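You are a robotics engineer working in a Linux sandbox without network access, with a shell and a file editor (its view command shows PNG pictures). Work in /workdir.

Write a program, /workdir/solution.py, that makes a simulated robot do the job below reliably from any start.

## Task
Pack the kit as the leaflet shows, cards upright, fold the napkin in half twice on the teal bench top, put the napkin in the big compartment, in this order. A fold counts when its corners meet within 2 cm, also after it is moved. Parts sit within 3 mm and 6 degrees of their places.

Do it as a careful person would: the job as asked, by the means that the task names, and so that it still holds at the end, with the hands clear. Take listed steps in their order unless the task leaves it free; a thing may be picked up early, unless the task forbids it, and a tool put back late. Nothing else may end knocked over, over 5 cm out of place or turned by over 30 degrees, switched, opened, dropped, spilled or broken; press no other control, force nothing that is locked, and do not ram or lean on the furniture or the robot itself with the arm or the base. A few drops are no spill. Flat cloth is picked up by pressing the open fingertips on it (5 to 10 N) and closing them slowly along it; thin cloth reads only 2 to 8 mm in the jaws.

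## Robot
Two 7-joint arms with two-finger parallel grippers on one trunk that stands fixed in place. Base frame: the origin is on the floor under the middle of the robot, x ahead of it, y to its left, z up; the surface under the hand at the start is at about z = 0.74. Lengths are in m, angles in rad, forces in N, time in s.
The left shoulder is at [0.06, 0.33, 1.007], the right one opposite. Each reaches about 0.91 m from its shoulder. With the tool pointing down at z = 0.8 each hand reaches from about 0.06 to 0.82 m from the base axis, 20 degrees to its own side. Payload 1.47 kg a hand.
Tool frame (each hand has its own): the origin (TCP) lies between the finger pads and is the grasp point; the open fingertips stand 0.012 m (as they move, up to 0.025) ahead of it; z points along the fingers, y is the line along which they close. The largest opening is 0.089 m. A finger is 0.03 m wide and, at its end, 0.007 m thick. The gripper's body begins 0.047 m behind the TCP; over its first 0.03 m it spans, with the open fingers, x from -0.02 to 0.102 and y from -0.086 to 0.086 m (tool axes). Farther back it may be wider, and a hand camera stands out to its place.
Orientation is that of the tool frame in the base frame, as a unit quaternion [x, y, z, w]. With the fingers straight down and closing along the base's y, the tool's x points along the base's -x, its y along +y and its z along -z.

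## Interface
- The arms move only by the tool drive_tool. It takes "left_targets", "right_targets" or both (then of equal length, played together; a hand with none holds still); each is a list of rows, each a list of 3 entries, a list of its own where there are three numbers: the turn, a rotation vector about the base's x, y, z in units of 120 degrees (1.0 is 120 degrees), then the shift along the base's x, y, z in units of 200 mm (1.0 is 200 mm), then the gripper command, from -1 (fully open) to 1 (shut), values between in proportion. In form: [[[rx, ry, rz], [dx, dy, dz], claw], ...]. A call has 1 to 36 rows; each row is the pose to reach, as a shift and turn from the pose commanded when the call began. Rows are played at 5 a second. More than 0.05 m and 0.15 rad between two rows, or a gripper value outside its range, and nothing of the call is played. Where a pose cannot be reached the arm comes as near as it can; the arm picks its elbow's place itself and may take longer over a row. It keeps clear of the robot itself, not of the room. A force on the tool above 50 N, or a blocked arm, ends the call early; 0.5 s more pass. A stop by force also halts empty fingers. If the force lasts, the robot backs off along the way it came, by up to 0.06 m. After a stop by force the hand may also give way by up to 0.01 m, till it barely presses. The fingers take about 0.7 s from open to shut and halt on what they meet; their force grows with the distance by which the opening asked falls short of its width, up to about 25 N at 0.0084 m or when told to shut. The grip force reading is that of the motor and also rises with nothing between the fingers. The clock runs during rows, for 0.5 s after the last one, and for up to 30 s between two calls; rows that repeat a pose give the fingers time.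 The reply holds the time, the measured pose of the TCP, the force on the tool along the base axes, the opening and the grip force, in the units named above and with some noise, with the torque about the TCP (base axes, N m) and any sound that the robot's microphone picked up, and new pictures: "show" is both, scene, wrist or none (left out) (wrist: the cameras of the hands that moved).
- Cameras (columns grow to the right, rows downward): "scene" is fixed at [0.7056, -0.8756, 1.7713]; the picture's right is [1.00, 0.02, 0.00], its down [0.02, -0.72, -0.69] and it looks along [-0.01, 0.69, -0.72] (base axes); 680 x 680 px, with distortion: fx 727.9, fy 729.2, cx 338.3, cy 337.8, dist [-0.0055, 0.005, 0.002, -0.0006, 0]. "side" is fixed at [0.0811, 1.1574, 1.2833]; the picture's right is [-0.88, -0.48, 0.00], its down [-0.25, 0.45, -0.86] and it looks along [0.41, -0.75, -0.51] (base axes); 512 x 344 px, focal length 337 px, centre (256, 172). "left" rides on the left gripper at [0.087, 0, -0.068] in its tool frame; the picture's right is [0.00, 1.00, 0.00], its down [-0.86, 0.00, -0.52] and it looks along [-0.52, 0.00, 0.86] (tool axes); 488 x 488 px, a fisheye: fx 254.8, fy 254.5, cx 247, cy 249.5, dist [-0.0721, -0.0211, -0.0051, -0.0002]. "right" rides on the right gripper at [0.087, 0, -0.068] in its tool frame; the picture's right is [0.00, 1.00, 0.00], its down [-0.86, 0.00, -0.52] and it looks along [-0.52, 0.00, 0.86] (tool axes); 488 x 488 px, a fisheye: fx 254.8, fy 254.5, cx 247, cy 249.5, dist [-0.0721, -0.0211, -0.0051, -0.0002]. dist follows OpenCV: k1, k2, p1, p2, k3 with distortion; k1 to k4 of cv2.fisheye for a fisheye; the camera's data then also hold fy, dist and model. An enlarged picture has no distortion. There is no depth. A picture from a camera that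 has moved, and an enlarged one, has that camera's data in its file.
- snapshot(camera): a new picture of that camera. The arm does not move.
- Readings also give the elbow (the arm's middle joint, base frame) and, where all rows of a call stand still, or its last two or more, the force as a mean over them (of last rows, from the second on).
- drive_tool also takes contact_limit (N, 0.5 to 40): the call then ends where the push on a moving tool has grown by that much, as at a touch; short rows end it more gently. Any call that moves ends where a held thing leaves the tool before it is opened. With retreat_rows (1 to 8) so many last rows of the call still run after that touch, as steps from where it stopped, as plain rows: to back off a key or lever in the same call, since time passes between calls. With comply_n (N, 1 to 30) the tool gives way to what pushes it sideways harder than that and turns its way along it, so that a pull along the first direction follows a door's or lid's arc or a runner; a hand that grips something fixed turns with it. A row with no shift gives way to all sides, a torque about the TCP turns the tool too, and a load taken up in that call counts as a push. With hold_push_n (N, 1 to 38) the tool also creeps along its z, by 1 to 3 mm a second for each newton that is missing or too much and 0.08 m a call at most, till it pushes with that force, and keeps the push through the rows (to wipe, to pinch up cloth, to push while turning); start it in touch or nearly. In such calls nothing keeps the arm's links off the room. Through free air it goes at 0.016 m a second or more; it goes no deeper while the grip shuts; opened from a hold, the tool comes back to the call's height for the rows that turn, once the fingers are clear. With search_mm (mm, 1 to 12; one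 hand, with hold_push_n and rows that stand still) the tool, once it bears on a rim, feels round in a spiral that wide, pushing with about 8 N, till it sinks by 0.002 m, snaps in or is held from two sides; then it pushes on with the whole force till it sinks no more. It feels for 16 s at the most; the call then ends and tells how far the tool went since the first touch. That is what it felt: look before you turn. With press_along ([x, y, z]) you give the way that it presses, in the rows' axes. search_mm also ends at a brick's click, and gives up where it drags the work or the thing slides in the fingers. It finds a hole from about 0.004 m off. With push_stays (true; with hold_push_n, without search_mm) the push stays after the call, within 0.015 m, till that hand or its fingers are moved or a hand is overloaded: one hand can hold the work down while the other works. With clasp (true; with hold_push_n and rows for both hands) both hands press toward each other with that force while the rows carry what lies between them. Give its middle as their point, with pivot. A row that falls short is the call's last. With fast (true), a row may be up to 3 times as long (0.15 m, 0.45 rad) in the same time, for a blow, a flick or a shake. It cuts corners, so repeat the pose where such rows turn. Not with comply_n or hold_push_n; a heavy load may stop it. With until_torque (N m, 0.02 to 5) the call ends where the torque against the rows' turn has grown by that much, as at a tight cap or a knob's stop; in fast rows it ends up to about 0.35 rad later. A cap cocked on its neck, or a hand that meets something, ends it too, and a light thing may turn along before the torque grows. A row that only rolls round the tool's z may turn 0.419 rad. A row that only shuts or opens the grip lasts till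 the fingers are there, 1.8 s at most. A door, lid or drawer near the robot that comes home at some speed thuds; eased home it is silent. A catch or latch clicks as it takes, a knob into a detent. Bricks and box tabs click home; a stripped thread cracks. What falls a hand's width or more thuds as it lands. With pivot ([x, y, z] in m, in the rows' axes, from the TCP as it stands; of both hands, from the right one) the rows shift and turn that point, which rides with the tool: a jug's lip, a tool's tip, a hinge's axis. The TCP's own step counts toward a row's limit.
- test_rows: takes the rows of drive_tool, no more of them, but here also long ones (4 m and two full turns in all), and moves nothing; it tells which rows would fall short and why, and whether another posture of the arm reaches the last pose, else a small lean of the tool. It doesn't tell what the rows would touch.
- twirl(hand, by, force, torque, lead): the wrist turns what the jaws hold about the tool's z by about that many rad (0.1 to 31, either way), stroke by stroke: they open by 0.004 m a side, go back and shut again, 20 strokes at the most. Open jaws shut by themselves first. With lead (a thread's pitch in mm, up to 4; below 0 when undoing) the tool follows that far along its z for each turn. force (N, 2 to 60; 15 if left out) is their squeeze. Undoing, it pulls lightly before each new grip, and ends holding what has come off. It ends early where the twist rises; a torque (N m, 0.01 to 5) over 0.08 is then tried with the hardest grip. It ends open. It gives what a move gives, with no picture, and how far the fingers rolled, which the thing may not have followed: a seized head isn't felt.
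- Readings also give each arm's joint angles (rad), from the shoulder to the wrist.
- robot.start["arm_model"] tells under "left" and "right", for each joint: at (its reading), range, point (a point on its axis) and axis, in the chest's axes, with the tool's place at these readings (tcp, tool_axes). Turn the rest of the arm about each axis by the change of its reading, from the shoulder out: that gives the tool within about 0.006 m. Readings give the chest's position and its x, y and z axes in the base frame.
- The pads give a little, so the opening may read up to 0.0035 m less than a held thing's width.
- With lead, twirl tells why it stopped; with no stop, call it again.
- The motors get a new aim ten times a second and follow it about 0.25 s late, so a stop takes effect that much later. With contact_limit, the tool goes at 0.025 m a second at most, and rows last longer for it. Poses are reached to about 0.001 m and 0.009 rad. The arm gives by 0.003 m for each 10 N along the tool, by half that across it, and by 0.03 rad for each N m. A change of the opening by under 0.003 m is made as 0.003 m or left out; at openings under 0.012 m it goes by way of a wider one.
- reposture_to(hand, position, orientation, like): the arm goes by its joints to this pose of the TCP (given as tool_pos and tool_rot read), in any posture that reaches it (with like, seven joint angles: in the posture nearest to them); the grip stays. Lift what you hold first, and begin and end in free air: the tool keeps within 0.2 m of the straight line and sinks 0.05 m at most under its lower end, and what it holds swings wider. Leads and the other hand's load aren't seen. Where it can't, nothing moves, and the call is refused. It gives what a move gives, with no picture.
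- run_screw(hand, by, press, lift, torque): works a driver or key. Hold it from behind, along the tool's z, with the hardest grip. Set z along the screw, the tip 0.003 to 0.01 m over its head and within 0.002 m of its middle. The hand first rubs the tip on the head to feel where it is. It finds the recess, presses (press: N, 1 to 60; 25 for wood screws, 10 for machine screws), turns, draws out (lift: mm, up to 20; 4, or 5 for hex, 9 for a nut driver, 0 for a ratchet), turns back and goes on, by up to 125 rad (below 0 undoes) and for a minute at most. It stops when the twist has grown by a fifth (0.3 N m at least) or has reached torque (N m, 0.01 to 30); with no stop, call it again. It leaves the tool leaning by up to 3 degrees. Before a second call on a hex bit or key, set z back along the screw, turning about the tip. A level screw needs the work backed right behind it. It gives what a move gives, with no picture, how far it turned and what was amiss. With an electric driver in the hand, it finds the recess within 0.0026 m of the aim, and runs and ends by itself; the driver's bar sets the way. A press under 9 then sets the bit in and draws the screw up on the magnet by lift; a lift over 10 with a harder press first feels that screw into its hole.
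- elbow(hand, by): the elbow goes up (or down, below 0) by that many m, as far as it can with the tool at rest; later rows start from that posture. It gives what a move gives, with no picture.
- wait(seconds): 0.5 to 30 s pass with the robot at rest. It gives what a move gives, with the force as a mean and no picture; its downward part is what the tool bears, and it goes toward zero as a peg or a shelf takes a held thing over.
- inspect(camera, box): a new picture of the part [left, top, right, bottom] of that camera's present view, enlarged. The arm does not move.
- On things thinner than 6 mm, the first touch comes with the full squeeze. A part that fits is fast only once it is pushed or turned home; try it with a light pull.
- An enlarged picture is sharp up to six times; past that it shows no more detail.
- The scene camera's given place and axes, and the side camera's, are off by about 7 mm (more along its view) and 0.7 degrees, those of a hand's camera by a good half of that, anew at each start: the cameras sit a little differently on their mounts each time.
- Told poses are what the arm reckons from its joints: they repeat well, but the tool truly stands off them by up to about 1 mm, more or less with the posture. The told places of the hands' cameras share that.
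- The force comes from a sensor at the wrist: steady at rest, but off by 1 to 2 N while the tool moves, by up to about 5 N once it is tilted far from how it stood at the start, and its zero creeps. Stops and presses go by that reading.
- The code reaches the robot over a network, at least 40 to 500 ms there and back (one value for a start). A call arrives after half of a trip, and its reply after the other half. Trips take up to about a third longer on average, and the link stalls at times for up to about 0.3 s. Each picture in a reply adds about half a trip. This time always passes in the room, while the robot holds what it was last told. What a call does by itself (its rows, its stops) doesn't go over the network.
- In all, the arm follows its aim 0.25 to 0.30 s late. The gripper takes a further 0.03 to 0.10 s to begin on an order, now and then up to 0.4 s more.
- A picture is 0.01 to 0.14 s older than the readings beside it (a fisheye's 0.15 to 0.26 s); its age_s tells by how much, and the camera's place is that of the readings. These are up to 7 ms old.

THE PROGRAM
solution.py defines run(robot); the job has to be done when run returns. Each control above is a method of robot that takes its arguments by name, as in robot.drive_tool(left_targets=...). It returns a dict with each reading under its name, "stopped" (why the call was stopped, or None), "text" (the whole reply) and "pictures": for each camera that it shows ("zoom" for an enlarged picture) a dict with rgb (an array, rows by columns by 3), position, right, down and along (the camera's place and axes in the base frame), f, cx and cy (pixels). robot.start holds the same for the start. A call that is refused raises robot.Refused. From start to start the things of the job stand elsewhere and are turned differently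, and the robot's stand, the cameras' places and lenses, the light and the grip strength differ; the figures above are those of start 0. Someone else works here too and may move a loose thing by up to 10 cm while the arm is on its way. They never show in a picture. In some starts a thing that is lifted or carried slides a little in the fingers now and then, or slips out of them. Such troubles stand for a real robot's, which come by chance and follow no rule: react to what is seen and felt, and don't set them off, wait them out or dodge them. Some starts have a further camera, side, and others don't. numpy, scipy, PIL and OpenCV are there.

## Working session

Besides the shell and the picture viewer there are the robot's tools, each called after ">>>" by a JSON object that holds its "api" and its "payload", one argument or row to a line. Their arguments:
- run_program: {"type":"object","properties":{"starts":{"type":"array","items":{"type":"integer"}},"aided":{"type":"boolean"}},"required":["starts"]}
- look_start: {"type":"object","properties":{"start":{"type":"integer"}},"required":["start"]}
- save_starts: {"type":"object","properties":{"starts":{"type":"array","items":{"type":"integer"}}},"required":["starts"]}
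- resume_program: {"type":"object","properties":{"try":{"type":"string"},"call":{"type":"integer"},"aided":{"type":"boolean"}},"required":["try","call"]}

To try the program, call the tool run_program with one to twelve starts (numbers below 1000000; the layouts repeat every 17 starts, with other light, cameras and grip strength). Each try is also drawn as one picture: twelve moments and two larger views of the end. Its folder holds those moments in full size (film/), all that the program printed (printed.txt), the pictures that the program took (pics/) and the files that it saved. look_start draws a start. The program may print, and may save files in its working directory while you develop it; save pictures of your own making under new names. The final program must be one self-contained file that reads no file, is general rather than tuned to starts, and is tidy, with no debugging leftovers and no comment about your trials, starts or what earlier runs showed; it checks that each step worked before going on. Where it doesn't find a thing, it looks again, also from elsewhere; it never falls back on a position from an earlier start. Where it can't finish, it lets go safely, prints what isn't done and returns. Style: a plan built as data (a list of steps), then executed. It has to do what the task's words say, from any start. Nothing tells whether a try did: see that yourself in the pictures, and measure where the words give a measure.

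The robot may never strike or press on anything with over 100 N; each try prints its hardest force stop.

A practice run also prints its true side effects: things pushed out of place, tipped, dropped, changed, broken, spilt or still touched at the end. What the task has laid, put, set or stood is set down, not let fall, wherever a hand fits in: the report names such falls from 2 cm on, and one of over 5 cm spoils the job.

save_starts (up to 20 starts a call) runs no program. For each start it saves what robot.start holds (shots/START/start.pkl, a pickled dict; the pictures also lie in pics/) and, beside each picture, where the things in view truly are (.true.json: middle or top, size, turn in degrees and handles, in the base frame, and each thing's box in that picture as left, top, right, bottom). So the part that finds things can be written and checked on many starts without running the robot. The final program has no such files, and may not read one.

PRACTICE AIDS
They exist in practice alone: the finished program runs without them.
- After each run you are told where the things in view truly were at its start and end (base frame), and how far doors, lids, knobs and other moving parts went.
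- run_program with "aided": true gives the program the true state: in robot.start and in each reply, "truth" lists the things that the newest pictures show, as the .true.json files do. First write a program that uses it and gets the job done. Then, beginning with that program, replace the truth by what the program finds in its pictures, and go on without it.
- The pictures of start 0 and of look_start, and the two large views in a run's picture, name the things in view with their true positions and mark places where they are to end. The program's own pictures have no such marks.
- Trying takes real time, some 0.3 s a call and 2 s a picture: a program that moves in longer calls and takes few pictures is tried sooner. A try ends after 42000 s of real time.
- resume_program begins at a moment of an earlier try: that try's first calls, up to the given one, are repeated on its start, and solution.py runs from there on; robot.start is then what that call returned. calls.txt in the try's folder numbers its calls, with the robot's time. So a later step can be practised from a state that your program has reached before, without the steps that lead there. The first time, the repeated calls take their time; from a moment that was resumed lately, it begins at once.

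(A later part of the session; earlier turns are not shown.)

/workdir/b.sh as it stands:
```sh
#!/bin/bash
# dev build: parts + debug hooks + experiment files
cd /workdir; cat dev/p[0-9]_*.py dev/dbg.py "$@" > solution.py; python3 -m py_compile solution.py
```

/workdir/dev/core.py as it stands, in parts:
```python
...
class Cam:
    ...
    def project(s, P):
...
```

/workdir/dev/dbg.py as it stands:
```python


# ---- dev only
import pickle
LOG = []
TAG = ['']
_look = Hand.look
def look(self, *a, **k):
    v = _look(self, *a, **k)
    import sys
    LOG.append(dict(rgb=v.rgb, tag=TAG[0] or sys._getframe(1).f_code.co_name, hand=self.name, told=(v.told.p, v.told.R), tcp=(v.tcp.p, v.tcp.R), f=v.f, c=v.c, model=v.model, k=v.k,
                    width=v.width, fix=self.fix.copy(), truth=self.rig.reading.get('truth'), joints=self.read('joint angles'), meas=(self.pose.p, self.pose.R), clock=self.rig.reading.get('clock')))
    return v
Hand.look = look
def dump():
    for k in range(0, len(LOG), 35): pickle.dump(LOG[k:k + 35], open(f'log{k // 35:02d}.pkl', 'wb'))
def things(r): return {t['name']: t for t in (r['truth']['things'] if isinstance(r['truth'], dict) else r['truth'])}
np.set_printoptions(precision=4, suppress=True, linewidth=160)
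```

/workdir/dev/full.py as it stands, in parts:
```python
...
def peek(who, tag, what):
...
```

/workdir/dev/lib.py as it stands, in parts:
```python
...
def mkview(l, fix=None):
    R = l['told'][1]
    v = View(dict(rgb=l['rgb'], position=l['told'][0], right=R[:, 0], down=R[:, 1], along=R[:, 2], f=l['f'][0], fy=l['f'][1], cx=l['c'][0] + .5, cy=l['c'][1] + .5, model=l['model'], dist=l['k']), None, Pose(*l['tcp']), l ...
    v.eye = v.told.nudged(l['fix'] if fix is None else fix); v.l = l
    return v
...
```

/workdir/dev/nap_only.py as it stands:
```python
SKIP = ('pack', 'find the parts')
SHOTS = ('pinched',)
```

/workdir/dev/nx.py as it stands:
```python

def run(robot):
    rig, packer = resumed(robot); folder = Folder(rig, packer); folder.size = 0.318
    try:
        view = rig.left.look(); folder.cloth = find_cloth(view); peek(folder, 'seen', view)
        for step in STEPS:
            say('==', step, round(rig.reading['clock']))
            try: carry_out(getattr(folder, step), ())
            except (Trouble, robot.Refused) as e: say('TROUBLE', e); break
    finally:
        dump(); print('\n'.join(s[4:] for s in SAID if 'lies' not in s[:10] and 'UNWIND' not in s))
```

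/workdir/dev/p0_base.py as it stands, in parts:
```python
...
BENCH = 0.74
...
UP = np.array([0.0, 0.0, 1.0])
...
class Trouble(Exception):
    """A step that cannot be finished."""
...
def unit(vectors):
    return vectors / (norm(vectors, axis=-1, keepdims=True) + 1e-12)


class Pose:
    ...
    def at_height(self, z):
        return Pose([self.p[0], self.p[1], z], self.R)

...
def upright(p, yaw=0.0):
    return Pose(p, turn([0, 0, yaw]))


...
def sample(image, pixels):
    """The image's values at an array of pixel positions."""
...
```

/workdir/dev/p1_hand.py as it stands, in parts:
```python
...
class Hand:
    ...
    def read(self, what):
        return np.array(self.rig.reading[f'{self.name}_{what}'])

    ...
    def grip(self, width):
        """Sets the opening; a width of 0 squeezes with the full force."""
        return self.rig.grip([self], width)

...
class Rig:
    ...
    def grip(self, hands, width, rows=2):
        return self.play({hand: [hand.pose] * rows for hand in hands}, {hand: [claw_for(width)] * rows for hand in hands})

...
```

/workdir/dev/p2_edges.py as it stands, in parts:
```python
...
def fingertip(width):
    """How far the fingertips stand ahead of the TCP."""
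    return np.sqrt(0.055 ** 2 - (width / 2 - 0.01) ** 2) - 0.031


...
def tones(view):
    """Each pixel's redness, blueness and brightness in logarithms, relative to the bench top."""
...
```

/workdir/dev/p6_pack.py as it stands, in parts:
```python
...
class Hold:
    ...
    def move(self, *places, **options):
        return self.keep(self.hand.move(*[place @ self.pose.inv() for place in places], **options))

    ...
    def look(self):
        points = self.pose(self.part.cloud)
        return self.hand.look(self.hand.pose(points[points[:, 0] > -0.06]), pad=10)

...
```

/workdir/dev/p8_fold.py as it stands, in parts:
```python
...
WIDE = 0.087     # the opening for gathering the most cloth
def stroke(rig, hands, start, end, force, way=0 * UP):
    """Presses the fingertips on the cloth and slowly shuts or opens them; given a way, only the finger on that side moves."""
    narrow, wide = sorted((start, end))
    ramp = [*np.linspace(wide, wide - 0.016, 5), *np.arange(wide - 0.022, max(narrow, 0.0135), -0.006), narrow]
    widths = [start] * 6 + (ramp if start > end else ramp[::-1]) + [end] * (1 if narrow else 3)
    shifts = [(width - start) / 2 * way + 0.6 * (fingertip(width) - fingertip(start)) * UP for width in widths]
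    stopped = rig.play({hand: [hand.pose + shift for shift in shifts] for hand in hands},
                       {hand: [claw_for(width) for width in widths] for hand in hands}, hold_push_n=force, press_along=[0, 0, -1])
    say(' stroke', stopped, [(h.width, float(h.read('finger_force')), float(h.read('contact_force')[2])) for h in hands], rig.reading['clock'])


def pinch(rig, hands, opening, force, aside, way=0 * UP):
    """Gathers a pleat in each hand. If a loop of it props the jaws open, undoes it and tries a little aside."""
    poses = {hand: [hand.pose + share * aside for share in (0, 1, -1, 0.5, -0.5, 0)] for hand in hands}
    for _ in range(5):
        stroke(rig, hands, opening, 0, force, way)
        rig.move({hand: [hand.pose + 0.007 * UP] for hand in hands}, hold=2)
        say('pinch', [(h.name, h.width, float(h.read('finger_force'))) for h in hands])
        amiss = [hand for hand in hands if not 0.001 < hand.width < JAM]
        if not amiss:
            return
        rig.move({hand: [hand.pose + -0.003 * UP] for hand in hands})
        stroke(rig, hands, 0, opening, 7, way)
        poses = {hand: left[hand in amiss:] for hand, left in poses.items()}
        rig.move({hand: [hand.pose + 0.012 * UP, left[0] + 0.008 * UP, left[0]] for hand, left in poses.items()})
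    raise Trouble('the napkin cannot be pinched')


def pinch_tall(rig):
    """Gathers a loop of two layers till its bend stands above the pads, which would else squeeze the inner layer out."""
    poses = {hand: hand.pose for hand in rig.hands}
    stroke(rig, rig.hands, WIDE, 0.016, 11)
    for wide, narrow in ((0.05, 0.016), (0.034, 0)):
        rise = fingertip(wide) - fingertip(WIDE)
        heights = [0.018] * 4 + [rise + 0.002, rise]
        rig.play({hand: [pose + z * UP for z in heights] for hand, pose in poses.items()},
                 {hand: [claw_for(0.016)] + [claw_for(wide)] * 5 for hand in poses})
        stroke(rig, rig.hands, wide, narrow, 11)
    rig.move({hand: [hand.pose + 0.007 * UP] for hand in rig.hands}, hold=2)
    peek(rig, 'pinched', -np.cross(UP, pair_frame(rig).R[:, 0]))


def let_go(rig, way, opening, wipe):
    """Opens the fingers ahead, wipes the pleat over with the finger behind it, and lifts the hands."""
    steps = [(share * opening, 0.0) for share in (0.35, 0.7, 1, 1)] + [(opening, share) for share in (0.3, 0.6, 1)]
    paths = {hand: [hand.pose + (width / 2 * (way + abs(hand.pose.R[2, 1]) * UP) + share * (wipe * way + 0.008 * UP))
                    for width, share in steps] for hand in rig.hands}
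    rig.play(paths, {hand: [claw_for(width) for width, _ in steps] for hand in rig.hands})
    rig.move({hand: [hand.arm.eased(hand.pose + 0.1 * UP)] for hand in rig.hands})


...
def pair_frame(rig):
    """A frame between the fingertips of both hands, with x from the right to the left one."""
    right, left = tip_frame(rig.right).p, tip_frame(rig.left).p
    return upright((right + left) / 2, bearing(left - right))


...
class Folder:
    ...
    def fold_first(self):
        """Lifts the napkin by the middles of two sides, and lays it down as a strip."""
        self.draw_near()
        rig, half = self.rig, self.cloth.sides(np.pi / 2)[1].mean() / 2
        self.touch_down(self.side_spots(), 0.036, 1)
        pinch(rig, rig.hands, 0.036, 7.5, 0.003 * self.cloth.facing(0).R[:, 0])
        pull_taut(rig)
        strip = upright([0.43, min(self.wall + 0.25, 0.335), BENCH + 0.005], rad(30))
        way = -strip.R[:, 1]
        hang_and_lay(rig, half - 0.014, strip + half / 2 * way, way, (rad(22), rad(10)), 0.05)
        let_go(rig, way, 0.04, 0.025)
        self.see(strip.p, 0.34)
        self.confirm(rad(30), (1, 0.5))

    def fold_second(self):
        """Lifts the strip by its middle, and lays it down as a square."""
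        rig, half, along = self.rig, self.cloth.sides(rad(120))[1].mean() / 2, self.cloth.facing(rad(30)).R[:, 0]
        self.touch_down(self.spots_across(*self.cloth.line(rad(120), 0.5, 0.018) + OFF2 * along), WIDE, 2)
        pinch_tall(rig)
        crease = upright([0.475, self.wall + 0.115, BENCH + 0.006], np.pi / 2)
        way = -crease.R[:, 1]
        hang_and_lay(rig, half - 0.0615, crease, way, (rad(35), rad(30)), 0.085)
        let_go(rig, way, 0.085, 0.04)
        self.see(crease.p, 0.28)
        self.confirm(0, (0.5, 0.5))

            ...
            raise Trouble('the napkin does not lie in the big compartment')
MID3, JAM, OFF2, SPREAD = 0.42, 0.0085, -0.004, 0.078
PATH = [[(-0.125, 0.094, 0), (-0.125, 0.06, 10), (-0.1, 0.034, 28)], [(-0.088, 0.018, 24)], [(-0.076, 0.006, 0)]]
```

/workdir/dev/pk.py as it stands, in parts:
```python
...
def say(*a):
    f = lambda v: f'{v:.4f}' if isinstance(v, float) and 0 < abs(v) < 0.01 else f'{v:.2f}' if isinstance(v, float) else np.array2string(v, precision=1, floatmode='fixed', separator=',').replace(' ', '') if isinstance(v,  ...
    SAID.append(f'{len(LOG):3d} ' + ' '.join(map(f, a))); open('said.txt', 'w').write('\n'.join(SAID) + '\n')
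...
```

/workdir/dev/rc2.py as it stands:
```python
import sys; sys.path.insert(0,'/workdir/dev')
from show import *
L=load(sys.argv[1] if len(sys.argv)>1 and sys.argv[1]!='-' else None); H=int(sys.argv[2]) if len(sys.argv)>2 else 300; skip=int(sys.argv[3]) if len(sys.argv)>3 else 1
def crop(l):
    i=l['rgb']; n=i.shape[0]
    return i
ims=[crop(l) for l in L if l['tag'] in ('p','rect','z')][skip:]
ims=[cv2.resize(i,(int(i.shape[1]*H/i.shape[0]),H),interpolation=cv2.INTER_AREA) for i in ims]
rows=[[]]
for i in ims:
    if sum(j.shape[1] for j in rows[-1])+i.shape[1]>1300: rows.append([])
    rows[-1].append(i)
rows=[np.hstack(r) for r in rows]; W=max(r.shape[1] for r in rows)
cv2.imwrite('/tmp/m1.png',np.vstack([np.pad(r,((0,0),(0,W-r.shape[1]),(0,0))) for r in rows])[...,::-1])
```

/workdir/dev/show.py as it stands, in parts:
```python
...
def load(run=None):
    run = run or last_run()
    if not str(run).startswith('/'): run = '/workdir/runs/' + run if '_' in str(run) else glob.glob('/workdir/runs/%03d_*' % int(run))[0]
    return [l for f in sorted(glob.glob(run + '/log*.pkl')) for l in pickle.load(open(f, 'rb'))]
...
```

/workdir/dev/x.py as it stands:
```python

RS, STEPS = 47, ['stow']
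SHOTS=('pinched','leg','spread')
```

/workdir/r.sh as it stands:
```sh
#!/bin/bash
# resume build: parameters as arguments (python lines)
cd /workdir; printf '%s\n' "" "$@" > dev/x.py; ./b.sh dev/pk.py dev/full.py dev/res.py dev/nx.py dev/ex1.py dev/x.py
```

View /tmp/m1.png

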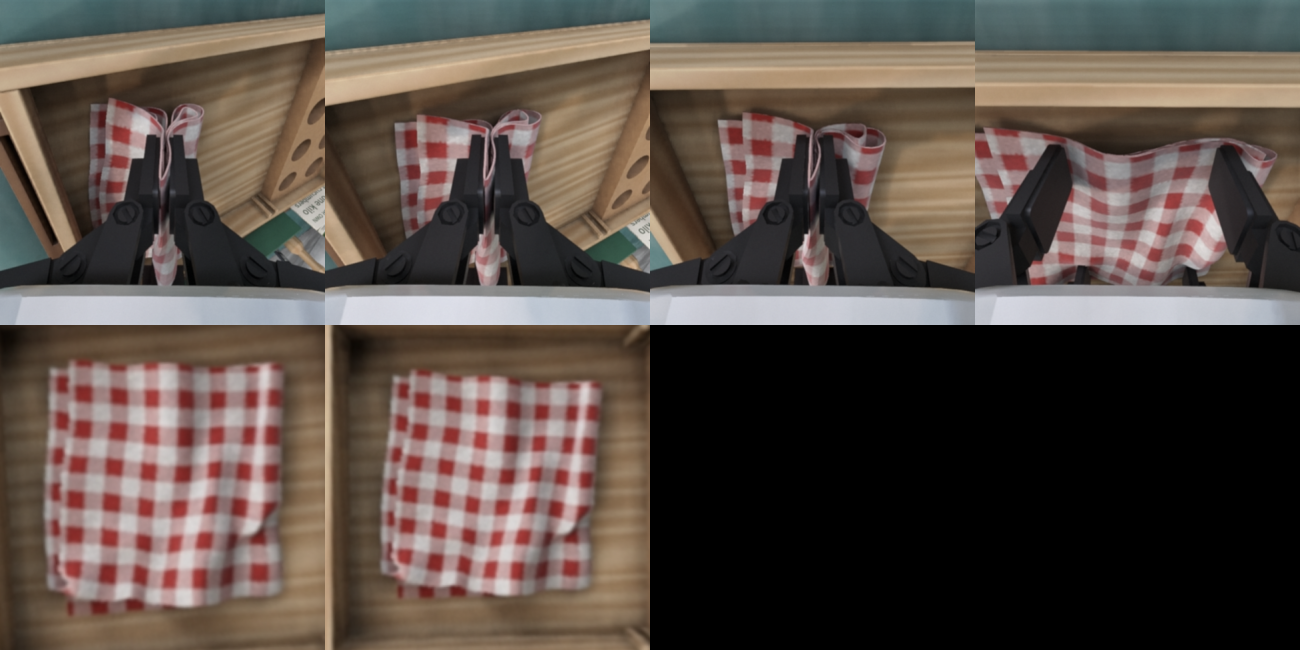

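```bash
cd /workdir && python3 - <<'E'
s = open('dev/p7_napkin.py').read()
s += '''

def strip_middle(view):
    """How far aside of the fingers, along the line on which they close, the middle between the cloth's ends lies."""
    frame, tone, ends = upright(view.tcp.p, view.tcp.yaw).at_height(BENCH + 0.003), tones(view), []
    lengths = np.arange(0.06, 0.18, 0.0005)
    for side in (-1, 1):
        lines = [[[x, side * length, 0] for length in lengths] for x in np.linspace(-0.022, -0.004, 7)]
        redness, blueness, _ = sample(tone, view.project(frame(lines))).T
        ends.append(side * np.median(lengths[((redness < 0.16) | (blueness < -0.15)).argmax(0)]))
    say('  ends', np.array(ends) * 1000)
    return np.mean(ends) * frame.R[:, 1] if ends[1] - ends[0] > 0.18 else 0 * UP
'''
open('dev/p7_napkin.py', 'w').write(s)
s = open('dev/p8_fold.py').read()
a = s.index('def pinch_tall'); b = s.index('def let_go')
s = s[:a] + '''def pinch_middle(rig, bias):
    """Gathers the strip's middle till its bend stands above the pads, which would else squeeze the inner layer out."""
    poses = {hand: hand.pose + -fingertip(WIDE) * UP for hand in rig.hands}
    stroke(rig, rig.hands, WIDE, 0.016, 11)
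    for wide, narrow in ((0.05, 0.016), (LAST, 0)):
        rig.move({hand: [pose + 0.03 * UP] for hand, pose in poses.items()})
        rig.grip(rig.hands, wide)
        for tries_left in (2, 1, 0):
            rig.move({hand: [pose + 0.03 * UP, pose + fingertip(wide) * UP] for hand, pose in poses.items()}, hold=3)
            shifts = {hand: strip_middle(hand.look()) + bias for hand in poses}
            say(' centre', np.array([s @ unit(-bias) for s in shifts.values()]) * 1000)
            if not tries_left or max(map(norm, shifts.values())) < 0.0015:
                break
            rig.move({hand: [pose + 0.03 * UP] for hand, pose in poses.items()})
            poses = {hand: pose + shifts[hand] for hand, pose in poses.items()}
        peek(rig, 'centred', bias)
        stroke(rig, rig.hands, wide, narrow, 11)
    rig.move({hand: [hand.pose + 0.007 * UP] for hand in rig.hands}, hold=2)
    say(' final', np.array([(strip_middle(hand.look()) + bias) @ unit(-bias) for hand in rig.hands]) * 1000)
    peek(rig, 'pinched', -np.cross(UP, pair_frame(rig).R[:, 0]))


''' + s[b:]
s = s.replace("pinch_tall(rig)", "pinch_middle(rig, OFF2 * along)")
s = s.replace("half - 0.0615", "half - 0.0445 - LAST / 2")
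s += "LAST = 0.044\n"
open('dev/p8_fold.py', 'w').write(s)
E
./r.sh "RS, STEPS = 54, ['fold_second', 'stow']" "SHOTS=('pinched','centred', 'laid')"
```

```text
(no output)
```

>>> {"api": "resume_program", "payload": {
  "try": "074_start54",
  "call": 117,
  "aided": true
}}

```text
start 54: the program ran to its end; ended at 463 s after 113 calls; force stops 0; side effects: none; picture: runs/078_start54/film.png
truly, at the start (base frame, m): gift box middle [0.51, -0.079, 0.758], turned -89.0 degrees; dill seed jar middle [0.599, -0.325, 0.773], turned 15.0 degrees; mustard seed jar middle [0.759, -0.476, 0.773], turned -62.0 degrees; chilli flake jar middle [0.596, -0.38, 0.773], turned 160.0 degrees; peppercorn jar middle [0.459, -0.283, 0.773], turned -54.0 degrees; garlic bulb middle [0.688, -0.356, 0.766], turned -167.0 degrees; salt pot middle [0.444, -0.487, 0.769], turned 60.0 degrees; vinegar bottle middle [0.577, -0.496, 0.793], turned 111.0 degrees; wooden tamper middle [0.905, -0.324, 0.785], turned 159.0 degrees; box divider middle [0.629, -0.26, 0.767], turned 1.0 degrees; gift card middle [0.799, -0.258, 0.773], turned 1.0 degrees; kit price ticket middle [0.759, -0.338, 0.769], turned -105.0 degrees; napkin middle [0.637, 0.262, 0.742], its own corners [[0.471, 0.403, 0.741], [0.497, 0.098, 0.741], [0.803, 0.117, 0.741], [0.777, 0.431, 0.741]], 93% lying open; teal bench top top [0.613, 0.04, 0.74], turned -90.0 degrees; big compartment top [0.454, -0.081, 0.746], turned -89.0 degrees; cup tread middle [0.488, -0.86, 0.746], turned -90.0 degrees
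truly, at the end (base frame, m): gift box middle [0.51, -0.079, 0.758], turned -89.0 degrees; dill seed jar middle [0.599, -0.325, 0.773], turned 15.0 degrees; mustard seed jar middle [0.759, -0.476, 0.773], turned -62.0 degrees; chilli flake jar middle [0.596, -0.38, 0.773], turned 160.0 degrees; peppercorn jar middle [0.459, -0.283, 0.773], turned -54.0 degrees; garlic bulb middle [0.688, -0.356, 0.766], turned -167.0 degrees; salt pot middle [0.444, -0.487, 0.769], turned 60.0 degrees; vinegar bottle middle [0.577, -0.496, 0.793], turned 111.0 degrees; wooden tamper middle [0.905, -0.324, 0.785], turned 159.0 degrees; box divider middle [0.629, -0.26, 0.767], turned 1.0 degrees; gift card middle [0.799, -0.258, 0.773], turned 1.0 degrees; kit price ticket middle [0.759, -0.338, 0.769], turned -105.0 degrees; napkin middle [0.461, -0.079, 0.754], its own corners [[0.389, -0.029, 0.747], [0.397, -0.002, 0.747], [0.383, -0.008, 0.747], [0.386, -0.031, 0.747]], 22% lying open; teal bench top top [0.613, 0.04, 0.74], turned -90.0 degrees; big compartment top [0.454, -0.081, 0.746], turned -89.0 degrees; divider rack middle [0.684, -0.26, 0.748], turned 1.0 degrees
seen STRIP lower-top A [-7,0] B [-6,-2]
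== fold_second 227
 stroke None [(0.0152, 0.1, 10.4), (0.0152, 0.8, 10.9)] 271.60
  ends [-124.5,118.5]
  ends [-60.0,126.0]
 centre [-1.0,29.0]
  ends [-125.5,117.5]
  ends [-60.0,97.0]
 centre [-0.0,-4.0]
  ends [-125.5,117.5]
  ends [-60.0,100.5]
 centre [-0.0,-4.0]
centred STRIP lower-top A [-4,0] B [-11,-3]
 stroke None [(0.0139, 1.9, 11.5), (0.0145, 3.5, 11.8)] 294.50
  ends [-118.5,105.5]
  ends [-60.0,94.0]
 centre [2.5,-4.0]
  ends [-116.5,107.0]
  ends [-60.0,98.5]
 centre [0.7,-4.0]
  ends [-116.0,108.0]
  ends [-60.0,103.0]
 centre [-0.0,-4.0]
centred STRIP lower-top A [-2,0] B [-11,-4]
 stroke None [(0.0033, 25.9, 11.3), (0.0069, 16.8, 11.0)] 316.50
  ends [-93.0,90.0]
  ends [-111.0,82.5]
 final [-2.5,-18.2]
pinched SQUARE along [14,-165,-165] across [-2,-23,-21] MAX 180 0.30 318
hang SQUARE along [22,29,29] across [-5,-15,-14] MAX 45 0.09 325
laid SQUARE along [18,20,13] across [-5,-21,-19] MAX 29 0.21 330
seen SQUARE along [15,14,9] across [-7,-23,-21] MAX 27 0.25 360
excess [-12.9,-0.8,2.7,-17.2]
== stow 360
 stroke None [(0.0073, 6.9, 11.2), (0.0099, 26.0, 11.7)] 393.00
pinch [('left', 0.0063, 5.6), ('right', 0.0096, 25.5)]
 stroke None [(0.0871, 5.3, 10.8), (0.0871, 2.4, 7.0)] 402.20
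 stroke None [(0.0079, 8.6, 11.4), (0.0076, 14.3, 12.5)] 409.80
pinch [('left', 0.0073, 7.7), ('right', 0.0043, 25.2)]
pinched SQUARE along [12,13,7] across [-4,-19,-16] MAX 23 0.13 412
leg SQUARE along [8,3,-4] across [-5,-22,-19] MAX 22 0.11 421
leg SQUARE along [11,7,0] across [-6,-25,-22] MAX 26 0.13 423
leg SQUARE along [13,12,7] across [-5,-27,-24] MAX 29 0.14 425
 stroke None [(0.0766, 3.3, 8.0), (0.0772, 2.7, 7.9)] 431.30
spread SQUARE along [13,12,7] across [-6,-29,-26] MAX 31 0.22 431
seen SQUARE along [14,12,9] across [-6,-29,-27] MAX 31 0.22 461
stowed SQUARE along [14,12,9] across [-6,-29,-27] MAX 31 0.22 461
sides [138.0,130.0,146.3,139.7]
```

```bash
cd /workdir && python3 dev/rc2.py - 325 1
```

```text
(no output)
```

View /tmp/m1.png

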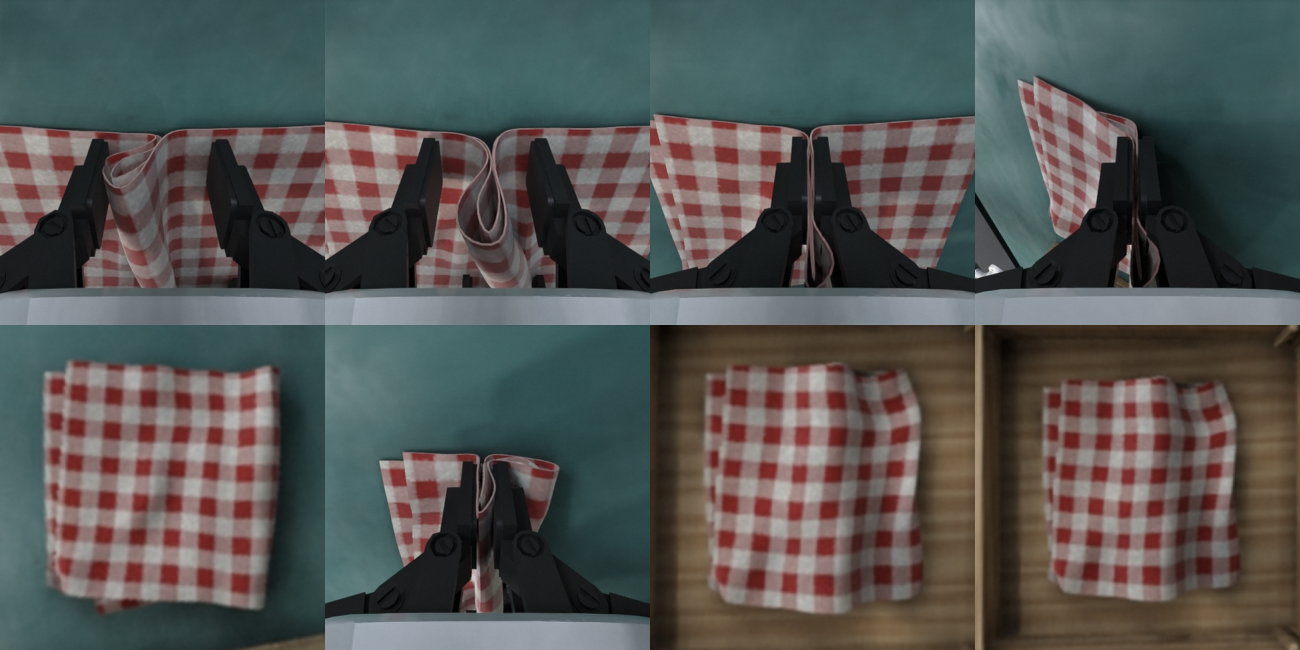

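```bash
cd /workdir && cat > /tmp/c3.py <<'E'
exec(open('/workdir/dev/lib.py').read())
say=print
L=[l for l in load() if l['tag'] in('<dictcomp>','<listcomp>','pinch_middle')]; ims=[]
for l in [L[0],L[1],L[-1]]:
    v=mkview(l); im=cv2.resize(v.rgb,None,fx=2,fy=2)
    frame=upright(v.tcp.p, v.tcp.yaw).at_height(BENCH + 0.003)
    for x in (-0.022,-0.004):
        for y in np.arange(-0.18,0.181,0.02): cv2.circle(im,tuple((2*v.project(frame([x,y,0]))).astype(int)),2,(0,255,0),-1)
    ims.append(im[200:760,60:920]); print(l['hand']); strip_middle(v)
    print(sample(tones(v), v.project(frame([[-0.013,-y,0] for y in np.arange(0.06,0.15,0.01)]))).T)
cv2.imwrite('/tmp/m1.png',cv2.resize(np.hstack(ims),None,fx=.55,fy=.55,interpolation=cv2.INTER_AREA)[...,::-1])
E
python3 /tmp/c3.py
```

```text
left
  ends [-124.5  118.5]
[[ 0.33  0.36  0.47  0.32  0.48  0.32  0.39 -0.03 -0.04]
 [-0.02 -0.01 -0.02 -0.01 -0.01 -0.02 -0.01  0.01  0.01]
 [ 0.34  0.29  0.16  0.38  0.15  0.42  0.19 -0.32 -0.3 ]]
right
  ends [-60. 126.]
[[ 0.5   0.34  0.5   0.35  0.44  0.63  0.33  0.19  0.19]
 [-0.01 -0.02 -0.02 -0.01 -0.01  0.02  0.02  0.02  0.02]
 [ 0.52  0.66  0.53  0.83  0.78  0.58  0.73  0.67  0.66]]
right
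  ends [-111.    82.5]
[[ 0.34  0.49  0.34  0.47  0.61  0.19  0.17  0.2   0.21]
 [-0.02 -0.01 -0.01 -0.01  0.03  0.01  0.02  0.02  0.02]
 [ 0.62  0.51  0.76  0.64  0.51  0.42  0.55  0.63  0.68]]
```

View /tmp/m1.png

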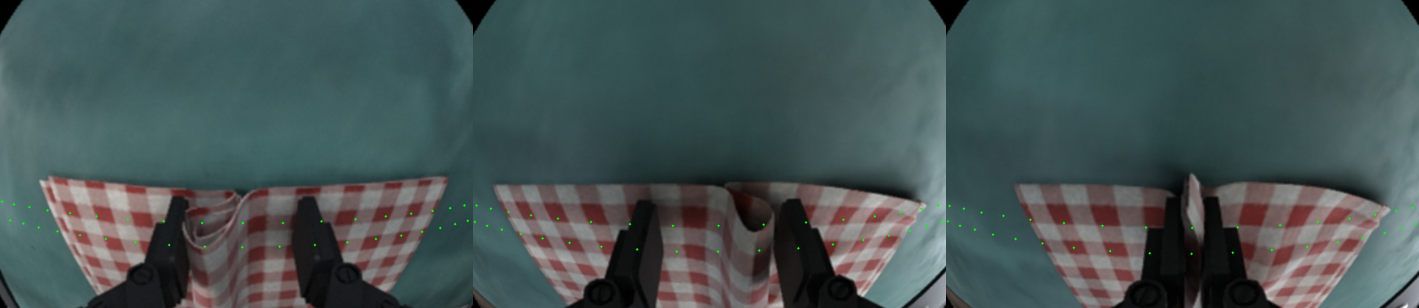

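```bash
cd /workdir && python3 - <<'E'
s = open('dev/p7_napkin.py').read()
s = s[:s.index('def strip_middle')] + '''def strip_middle(view):
    """How far aside of the fingers, along the line on which they close, the middle between the cloth's ends lies."""
    frame, tone, ends = upright(view.tcp.p, view.tcp.yaw).at_height(BENCH + 0.003), tones(view), []
    lengths = np.arange(0.16, 0.06, -0.0005)
    for side in (-1, 1):
        lines = [[[x, side * length, 0] for length in lengths] for x in np.linspace(-0.028, -0.01, 7)]
        redness, blueness, _ = sample(tone, view.project(frame(lines))).T
        redness = (redness * (blueness > -0.15)).max(1)
        ends.append(lengths[(redness > 0.25 + np.median(redness[:30]) / 2).argmax()])
    say('  ends', np.array(ends) * 1000)
    return (ends[1] - ends[0]) / 2 * frame.R[:, 1] * (max(ends) < 0.15)
'''
open('dev/p7_napkin.py', 'w').write(s)
s = open('dev/p8_fold.py').read()
s = s.replace("-0.004, 0.078", "-0.004, 0.082")
open('dev/p8_fold.py', 'w').write(s)
E
cat > /tmp/c3.py <<'E'
exec(open('/workdir/dev/lib.py').read())
say=lambda *a: print(*a[1:],end=' ')
for l in [l for l in load() if l['tag'] in('<dictcomp>','<listcomp>','pinch_middle')]: print(l['hand'][0],end=''); strip_middle(mkview(l))
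E
python3 /tmp/c3.py; sed -i "s/if 'lies' not in s\[:10\] and/if 'lies' not in s[:10] and 'ends' not in s[:11] and 'stroke' not in s[:12] and/" dev/nx.py; ./r.sh "RS, STEPS = 54, ['fold_second']" "SHOTS=('pinched','centred')"
```

```text
l[123.5 117.5] r[119.5 125. ] l[124.5 116.5] r[150.  96.] l[125. 116.] r[147.5 100. ] l[118.  104.5] r[138.5  93. ] l[115.5 106. ] r[134.   97.5] l[115. 107.] r[129.5 102. ] l[93. 89.] r[107.5  81.5] 
```

>>> {"api": "resume_program", "payload": {
  "try": "074_start54",
  "call": 117,
  "aided": true
}}

```text
start 54: the program ran to its end; ended at 398 s after 61 calls; force stops 0; side effects: none; picture: runs/079_start54/film.png
truly, at the start (base frame, m): gift box middle [0.51, -0.079, 0.758], turned -89.0 degrees; dill seed jar middle [0.599, -0.325, 0.773], turned 15.0 degrees; mustard seed jar middle [0.759, -0.476, 0.773], turned -62.0 degrees; chilli flake jar middle [0.596, -0.38, 0.773], turned 160.0 degrees; peppercorn jar middle [0.459, -0.283, 0.773], turned -54.0 degrees; garlic bulb middle [0.688, -0.356, 0.766], turned -167.0 degrees; salt pot middle [0.444, -0.487, 0.769], turned 60.0 degrees; vinegar bottle middle [0.577, -0.496, 0.793], turned 111.0 degrees; wooden tamper middle [0.905, -0.324, 0.785], turned 159.0 degrees; box divider middle [0.629, -0.26, 0.767], turned 1.0 degrees; gift card middle [0.799, -0.258, 0.773], turned 1.0 degrees; kit price ticket middle [0.759, -0.338, 0.769], turned -105.0 degrees; napkin middle [0.637, 0.262, 0.742], its own corners [[0.471, 0.403, 0.741], [0.497, 0.098, 0.741], [0.803, 0.117, 0.741], [0.777, 0.431, 0.741]], 93% lying open; teal bench top top [0.613, 0.04, 0.74], turned -90.0 degrees; big compartment top [0.454, -0.081, 0.746], turned -89.0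 degrees; cup tread middle [0.488, -0.86, 0.746], turned -90.0 degrees
truly, at the end (base frame, m): gift box middle [0.51, -0.079, 0.758], turned -89.0 degrees; dill seed jar middle [0.599, -0.325, 0.773], turned 15.0 degrees; mustard seed jar middle [0.759, -0.476, 0.773], turned -62.0 degrees; chilli flake jar middle [0.596, -0.38, 0.773], turned 160.0 degrees; peppercorn jar middle [0.459, -0.283, 0.773], turned -54.0 degrees; garlic bulb middle [0.688, -0.356, 0.766], turned -167.0 degrees; salt pot middle [0.444, -0.487, 0.769], turned 60.0 degrees; vinegar bottle middle [0.577, -0.496, 0.793], turned 111.0 degrees; wooden tamper middle [0.905, -0.324, 0.785], turned 159.0 degrees; box divider middle [0.629, -0.26, 0.767], turned 1.0 degrees; gift card middle [0.799, -0.258, 0.773], turned 1.0 degrees; kit price ticket middle [0.759, -0.338, 0.769], turned -105.0 degrees; napkin middle [0.451, 0.157, 0.743], its own corners [[0.385, 0.241, 0.741], [0.391, 0.245, 0.743], [0.38, 0.24, 0.743], [0.382, 0.238, 0.741]], 25% lying open; teal bench top top [0.613, 0.04, 0.74], turned -90.0 degrees; big compartment top [0.454, -0.081, 0.746], turned -89.0 degrees; cup tread middle [0.488, -0.86, 0.746], turned -90.0 degrees
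seen STRIP lower-top A [-7,0] B [-6,-2]
== fold_second 227
 centre [-4.2,-2.0]
 centre [1.0,0.5]
centred STRIP lower-top A [-3,-2] B [-8,-2]
 centre [3.2,1.7]
 centre [0.2,0.5]
centred STRIP lower-top A [-2,-2] B [-10,-3]
 final [-1.5,1.5]
pinched SQUARE along [12,-174,-174] across [-2,4,6] MAX 186 0.31 356
hang SQUARE along [15,16,15] across [-6,-8,-7] MAX 21 0.07 363
laid SQUARE along [12,10,7] across [-5,-7,-4] MAX 13 0.20 367
seen SQUARE along [10,8,6] across [-6,-8,-5] MAX 12 0.25 397
excess [-12.9,-13.9,0.1,-2.8]
```

```bash
cd /workdir && python3 dev/rc2.py - 325 1; grep "ends\|stroke" $(ls -d runs/* | tail -1)/said.txt | tr '\n' ';'
```

```text
  3  stroke None [(0.0667, 7.0, 10.8), (0.0152, 1.7, 11.3)] 314.70;  4   ends [118.5,119.0];  5   ends [124.0,128.0];  6   ends [124.0,114.0];  7   ends [121.0,130.0];  8  stroke None [(0.0145, 1.7, 8.4), (0.0135, 1.5, 10.9)] 333.10;  9   ends [114.5,100.0]; 10   ends [106.0,117.5]; 11   ends [111.0,102.5]; 12   ends [107.5,116.5]; 13  stroke None [(0.0076, 6.4, 18.6), (0.0073, 4.3, 11.0)] 354.40; 14   ends [97.0,92.0]; 15   ends [89.5,100.5];
```

View /tmp/m1.png

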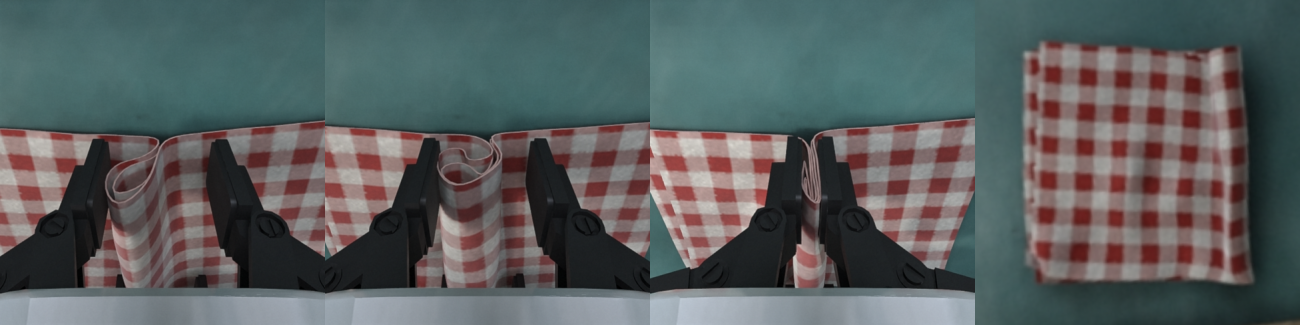

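```bash
cd /workdir && python3 - <<'E'
s = open('dev/p8_fold.py').read()
s = s.replace("""rig.reading['clock'])


def pinch(""", """rig.reading['clock'])
    for hand in hands:
        if 0.014 < abs(hand.width - end) < abs(start - end) - 0.003:
            stroke(rig, [hand], hand.width, end, 0.9 * force, way)


def pinch(""")
s = s.replace("ramp = [*np.linspace(wide, wide - 0.016, 5),", "ramp = [*np.linspace(wide, max(wide - 0.016, narrow, 0.0135), 5),")
a = s.index('def pinch('); b = s.index('def pinch_middle')
s = s[:a] + '''def pinch(rig, opening, force, aside, way=0 * UP):
    """Gathers a pleat in each hand. If a loop of it props the jaws open, undoes it and tries a little aside."""
    poses = {hand: [hand.pose + share * aside for share in (0, 1, -1, 0.5, -0.5, 1.5, -1.5)] for hand in rig.hands}
    for tries_left in reversed(range(7)):
        stroke(rig, rig.hands, opening, 0, force, way)
        rig.move({hand: [hand.pose + 0.007 * UP] for hand in poses}, hold=2)
        say('pinch', [(h.name, h.width, float(h.read('finger_force'))) for h in poses])
        amiss = [hand for hand in poses if not 0.001 < hand.width < (JAM if tries_left else 0.013)]
        if not amiss:
            return
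        rig.move({hand: [hand.pose + -0.003 * UP] for hand in poses})
        stroke(rig, rig.hands, 0, opening, 7, way)
        poses = {hand: left[hand in amiss:] or left for hand, left in poses.items()}
        rig.move({hand: [hand.pose + 0.012 * UP, left[0] + 0.008 * UP, left[0]] for hand, left in poses.items()})
    raise Trouble('the napkin cannot be pinched')


''' + s[b:]
s = s.replace("pinch(rig, rig.hands, ", "pinch(rig, ")
open('dev/p8_fold.py', 'w').write(s)
E
echo "SKIP = ('pack', 'find the parts')" > dev/nap_only.py; echo "SHOTS = ('pinched', 'spread')" >> dev/nap_only.py; ./b.sh dev/pk.py dev/full.py dev/nap_only.py
```

```text
(no output)
```

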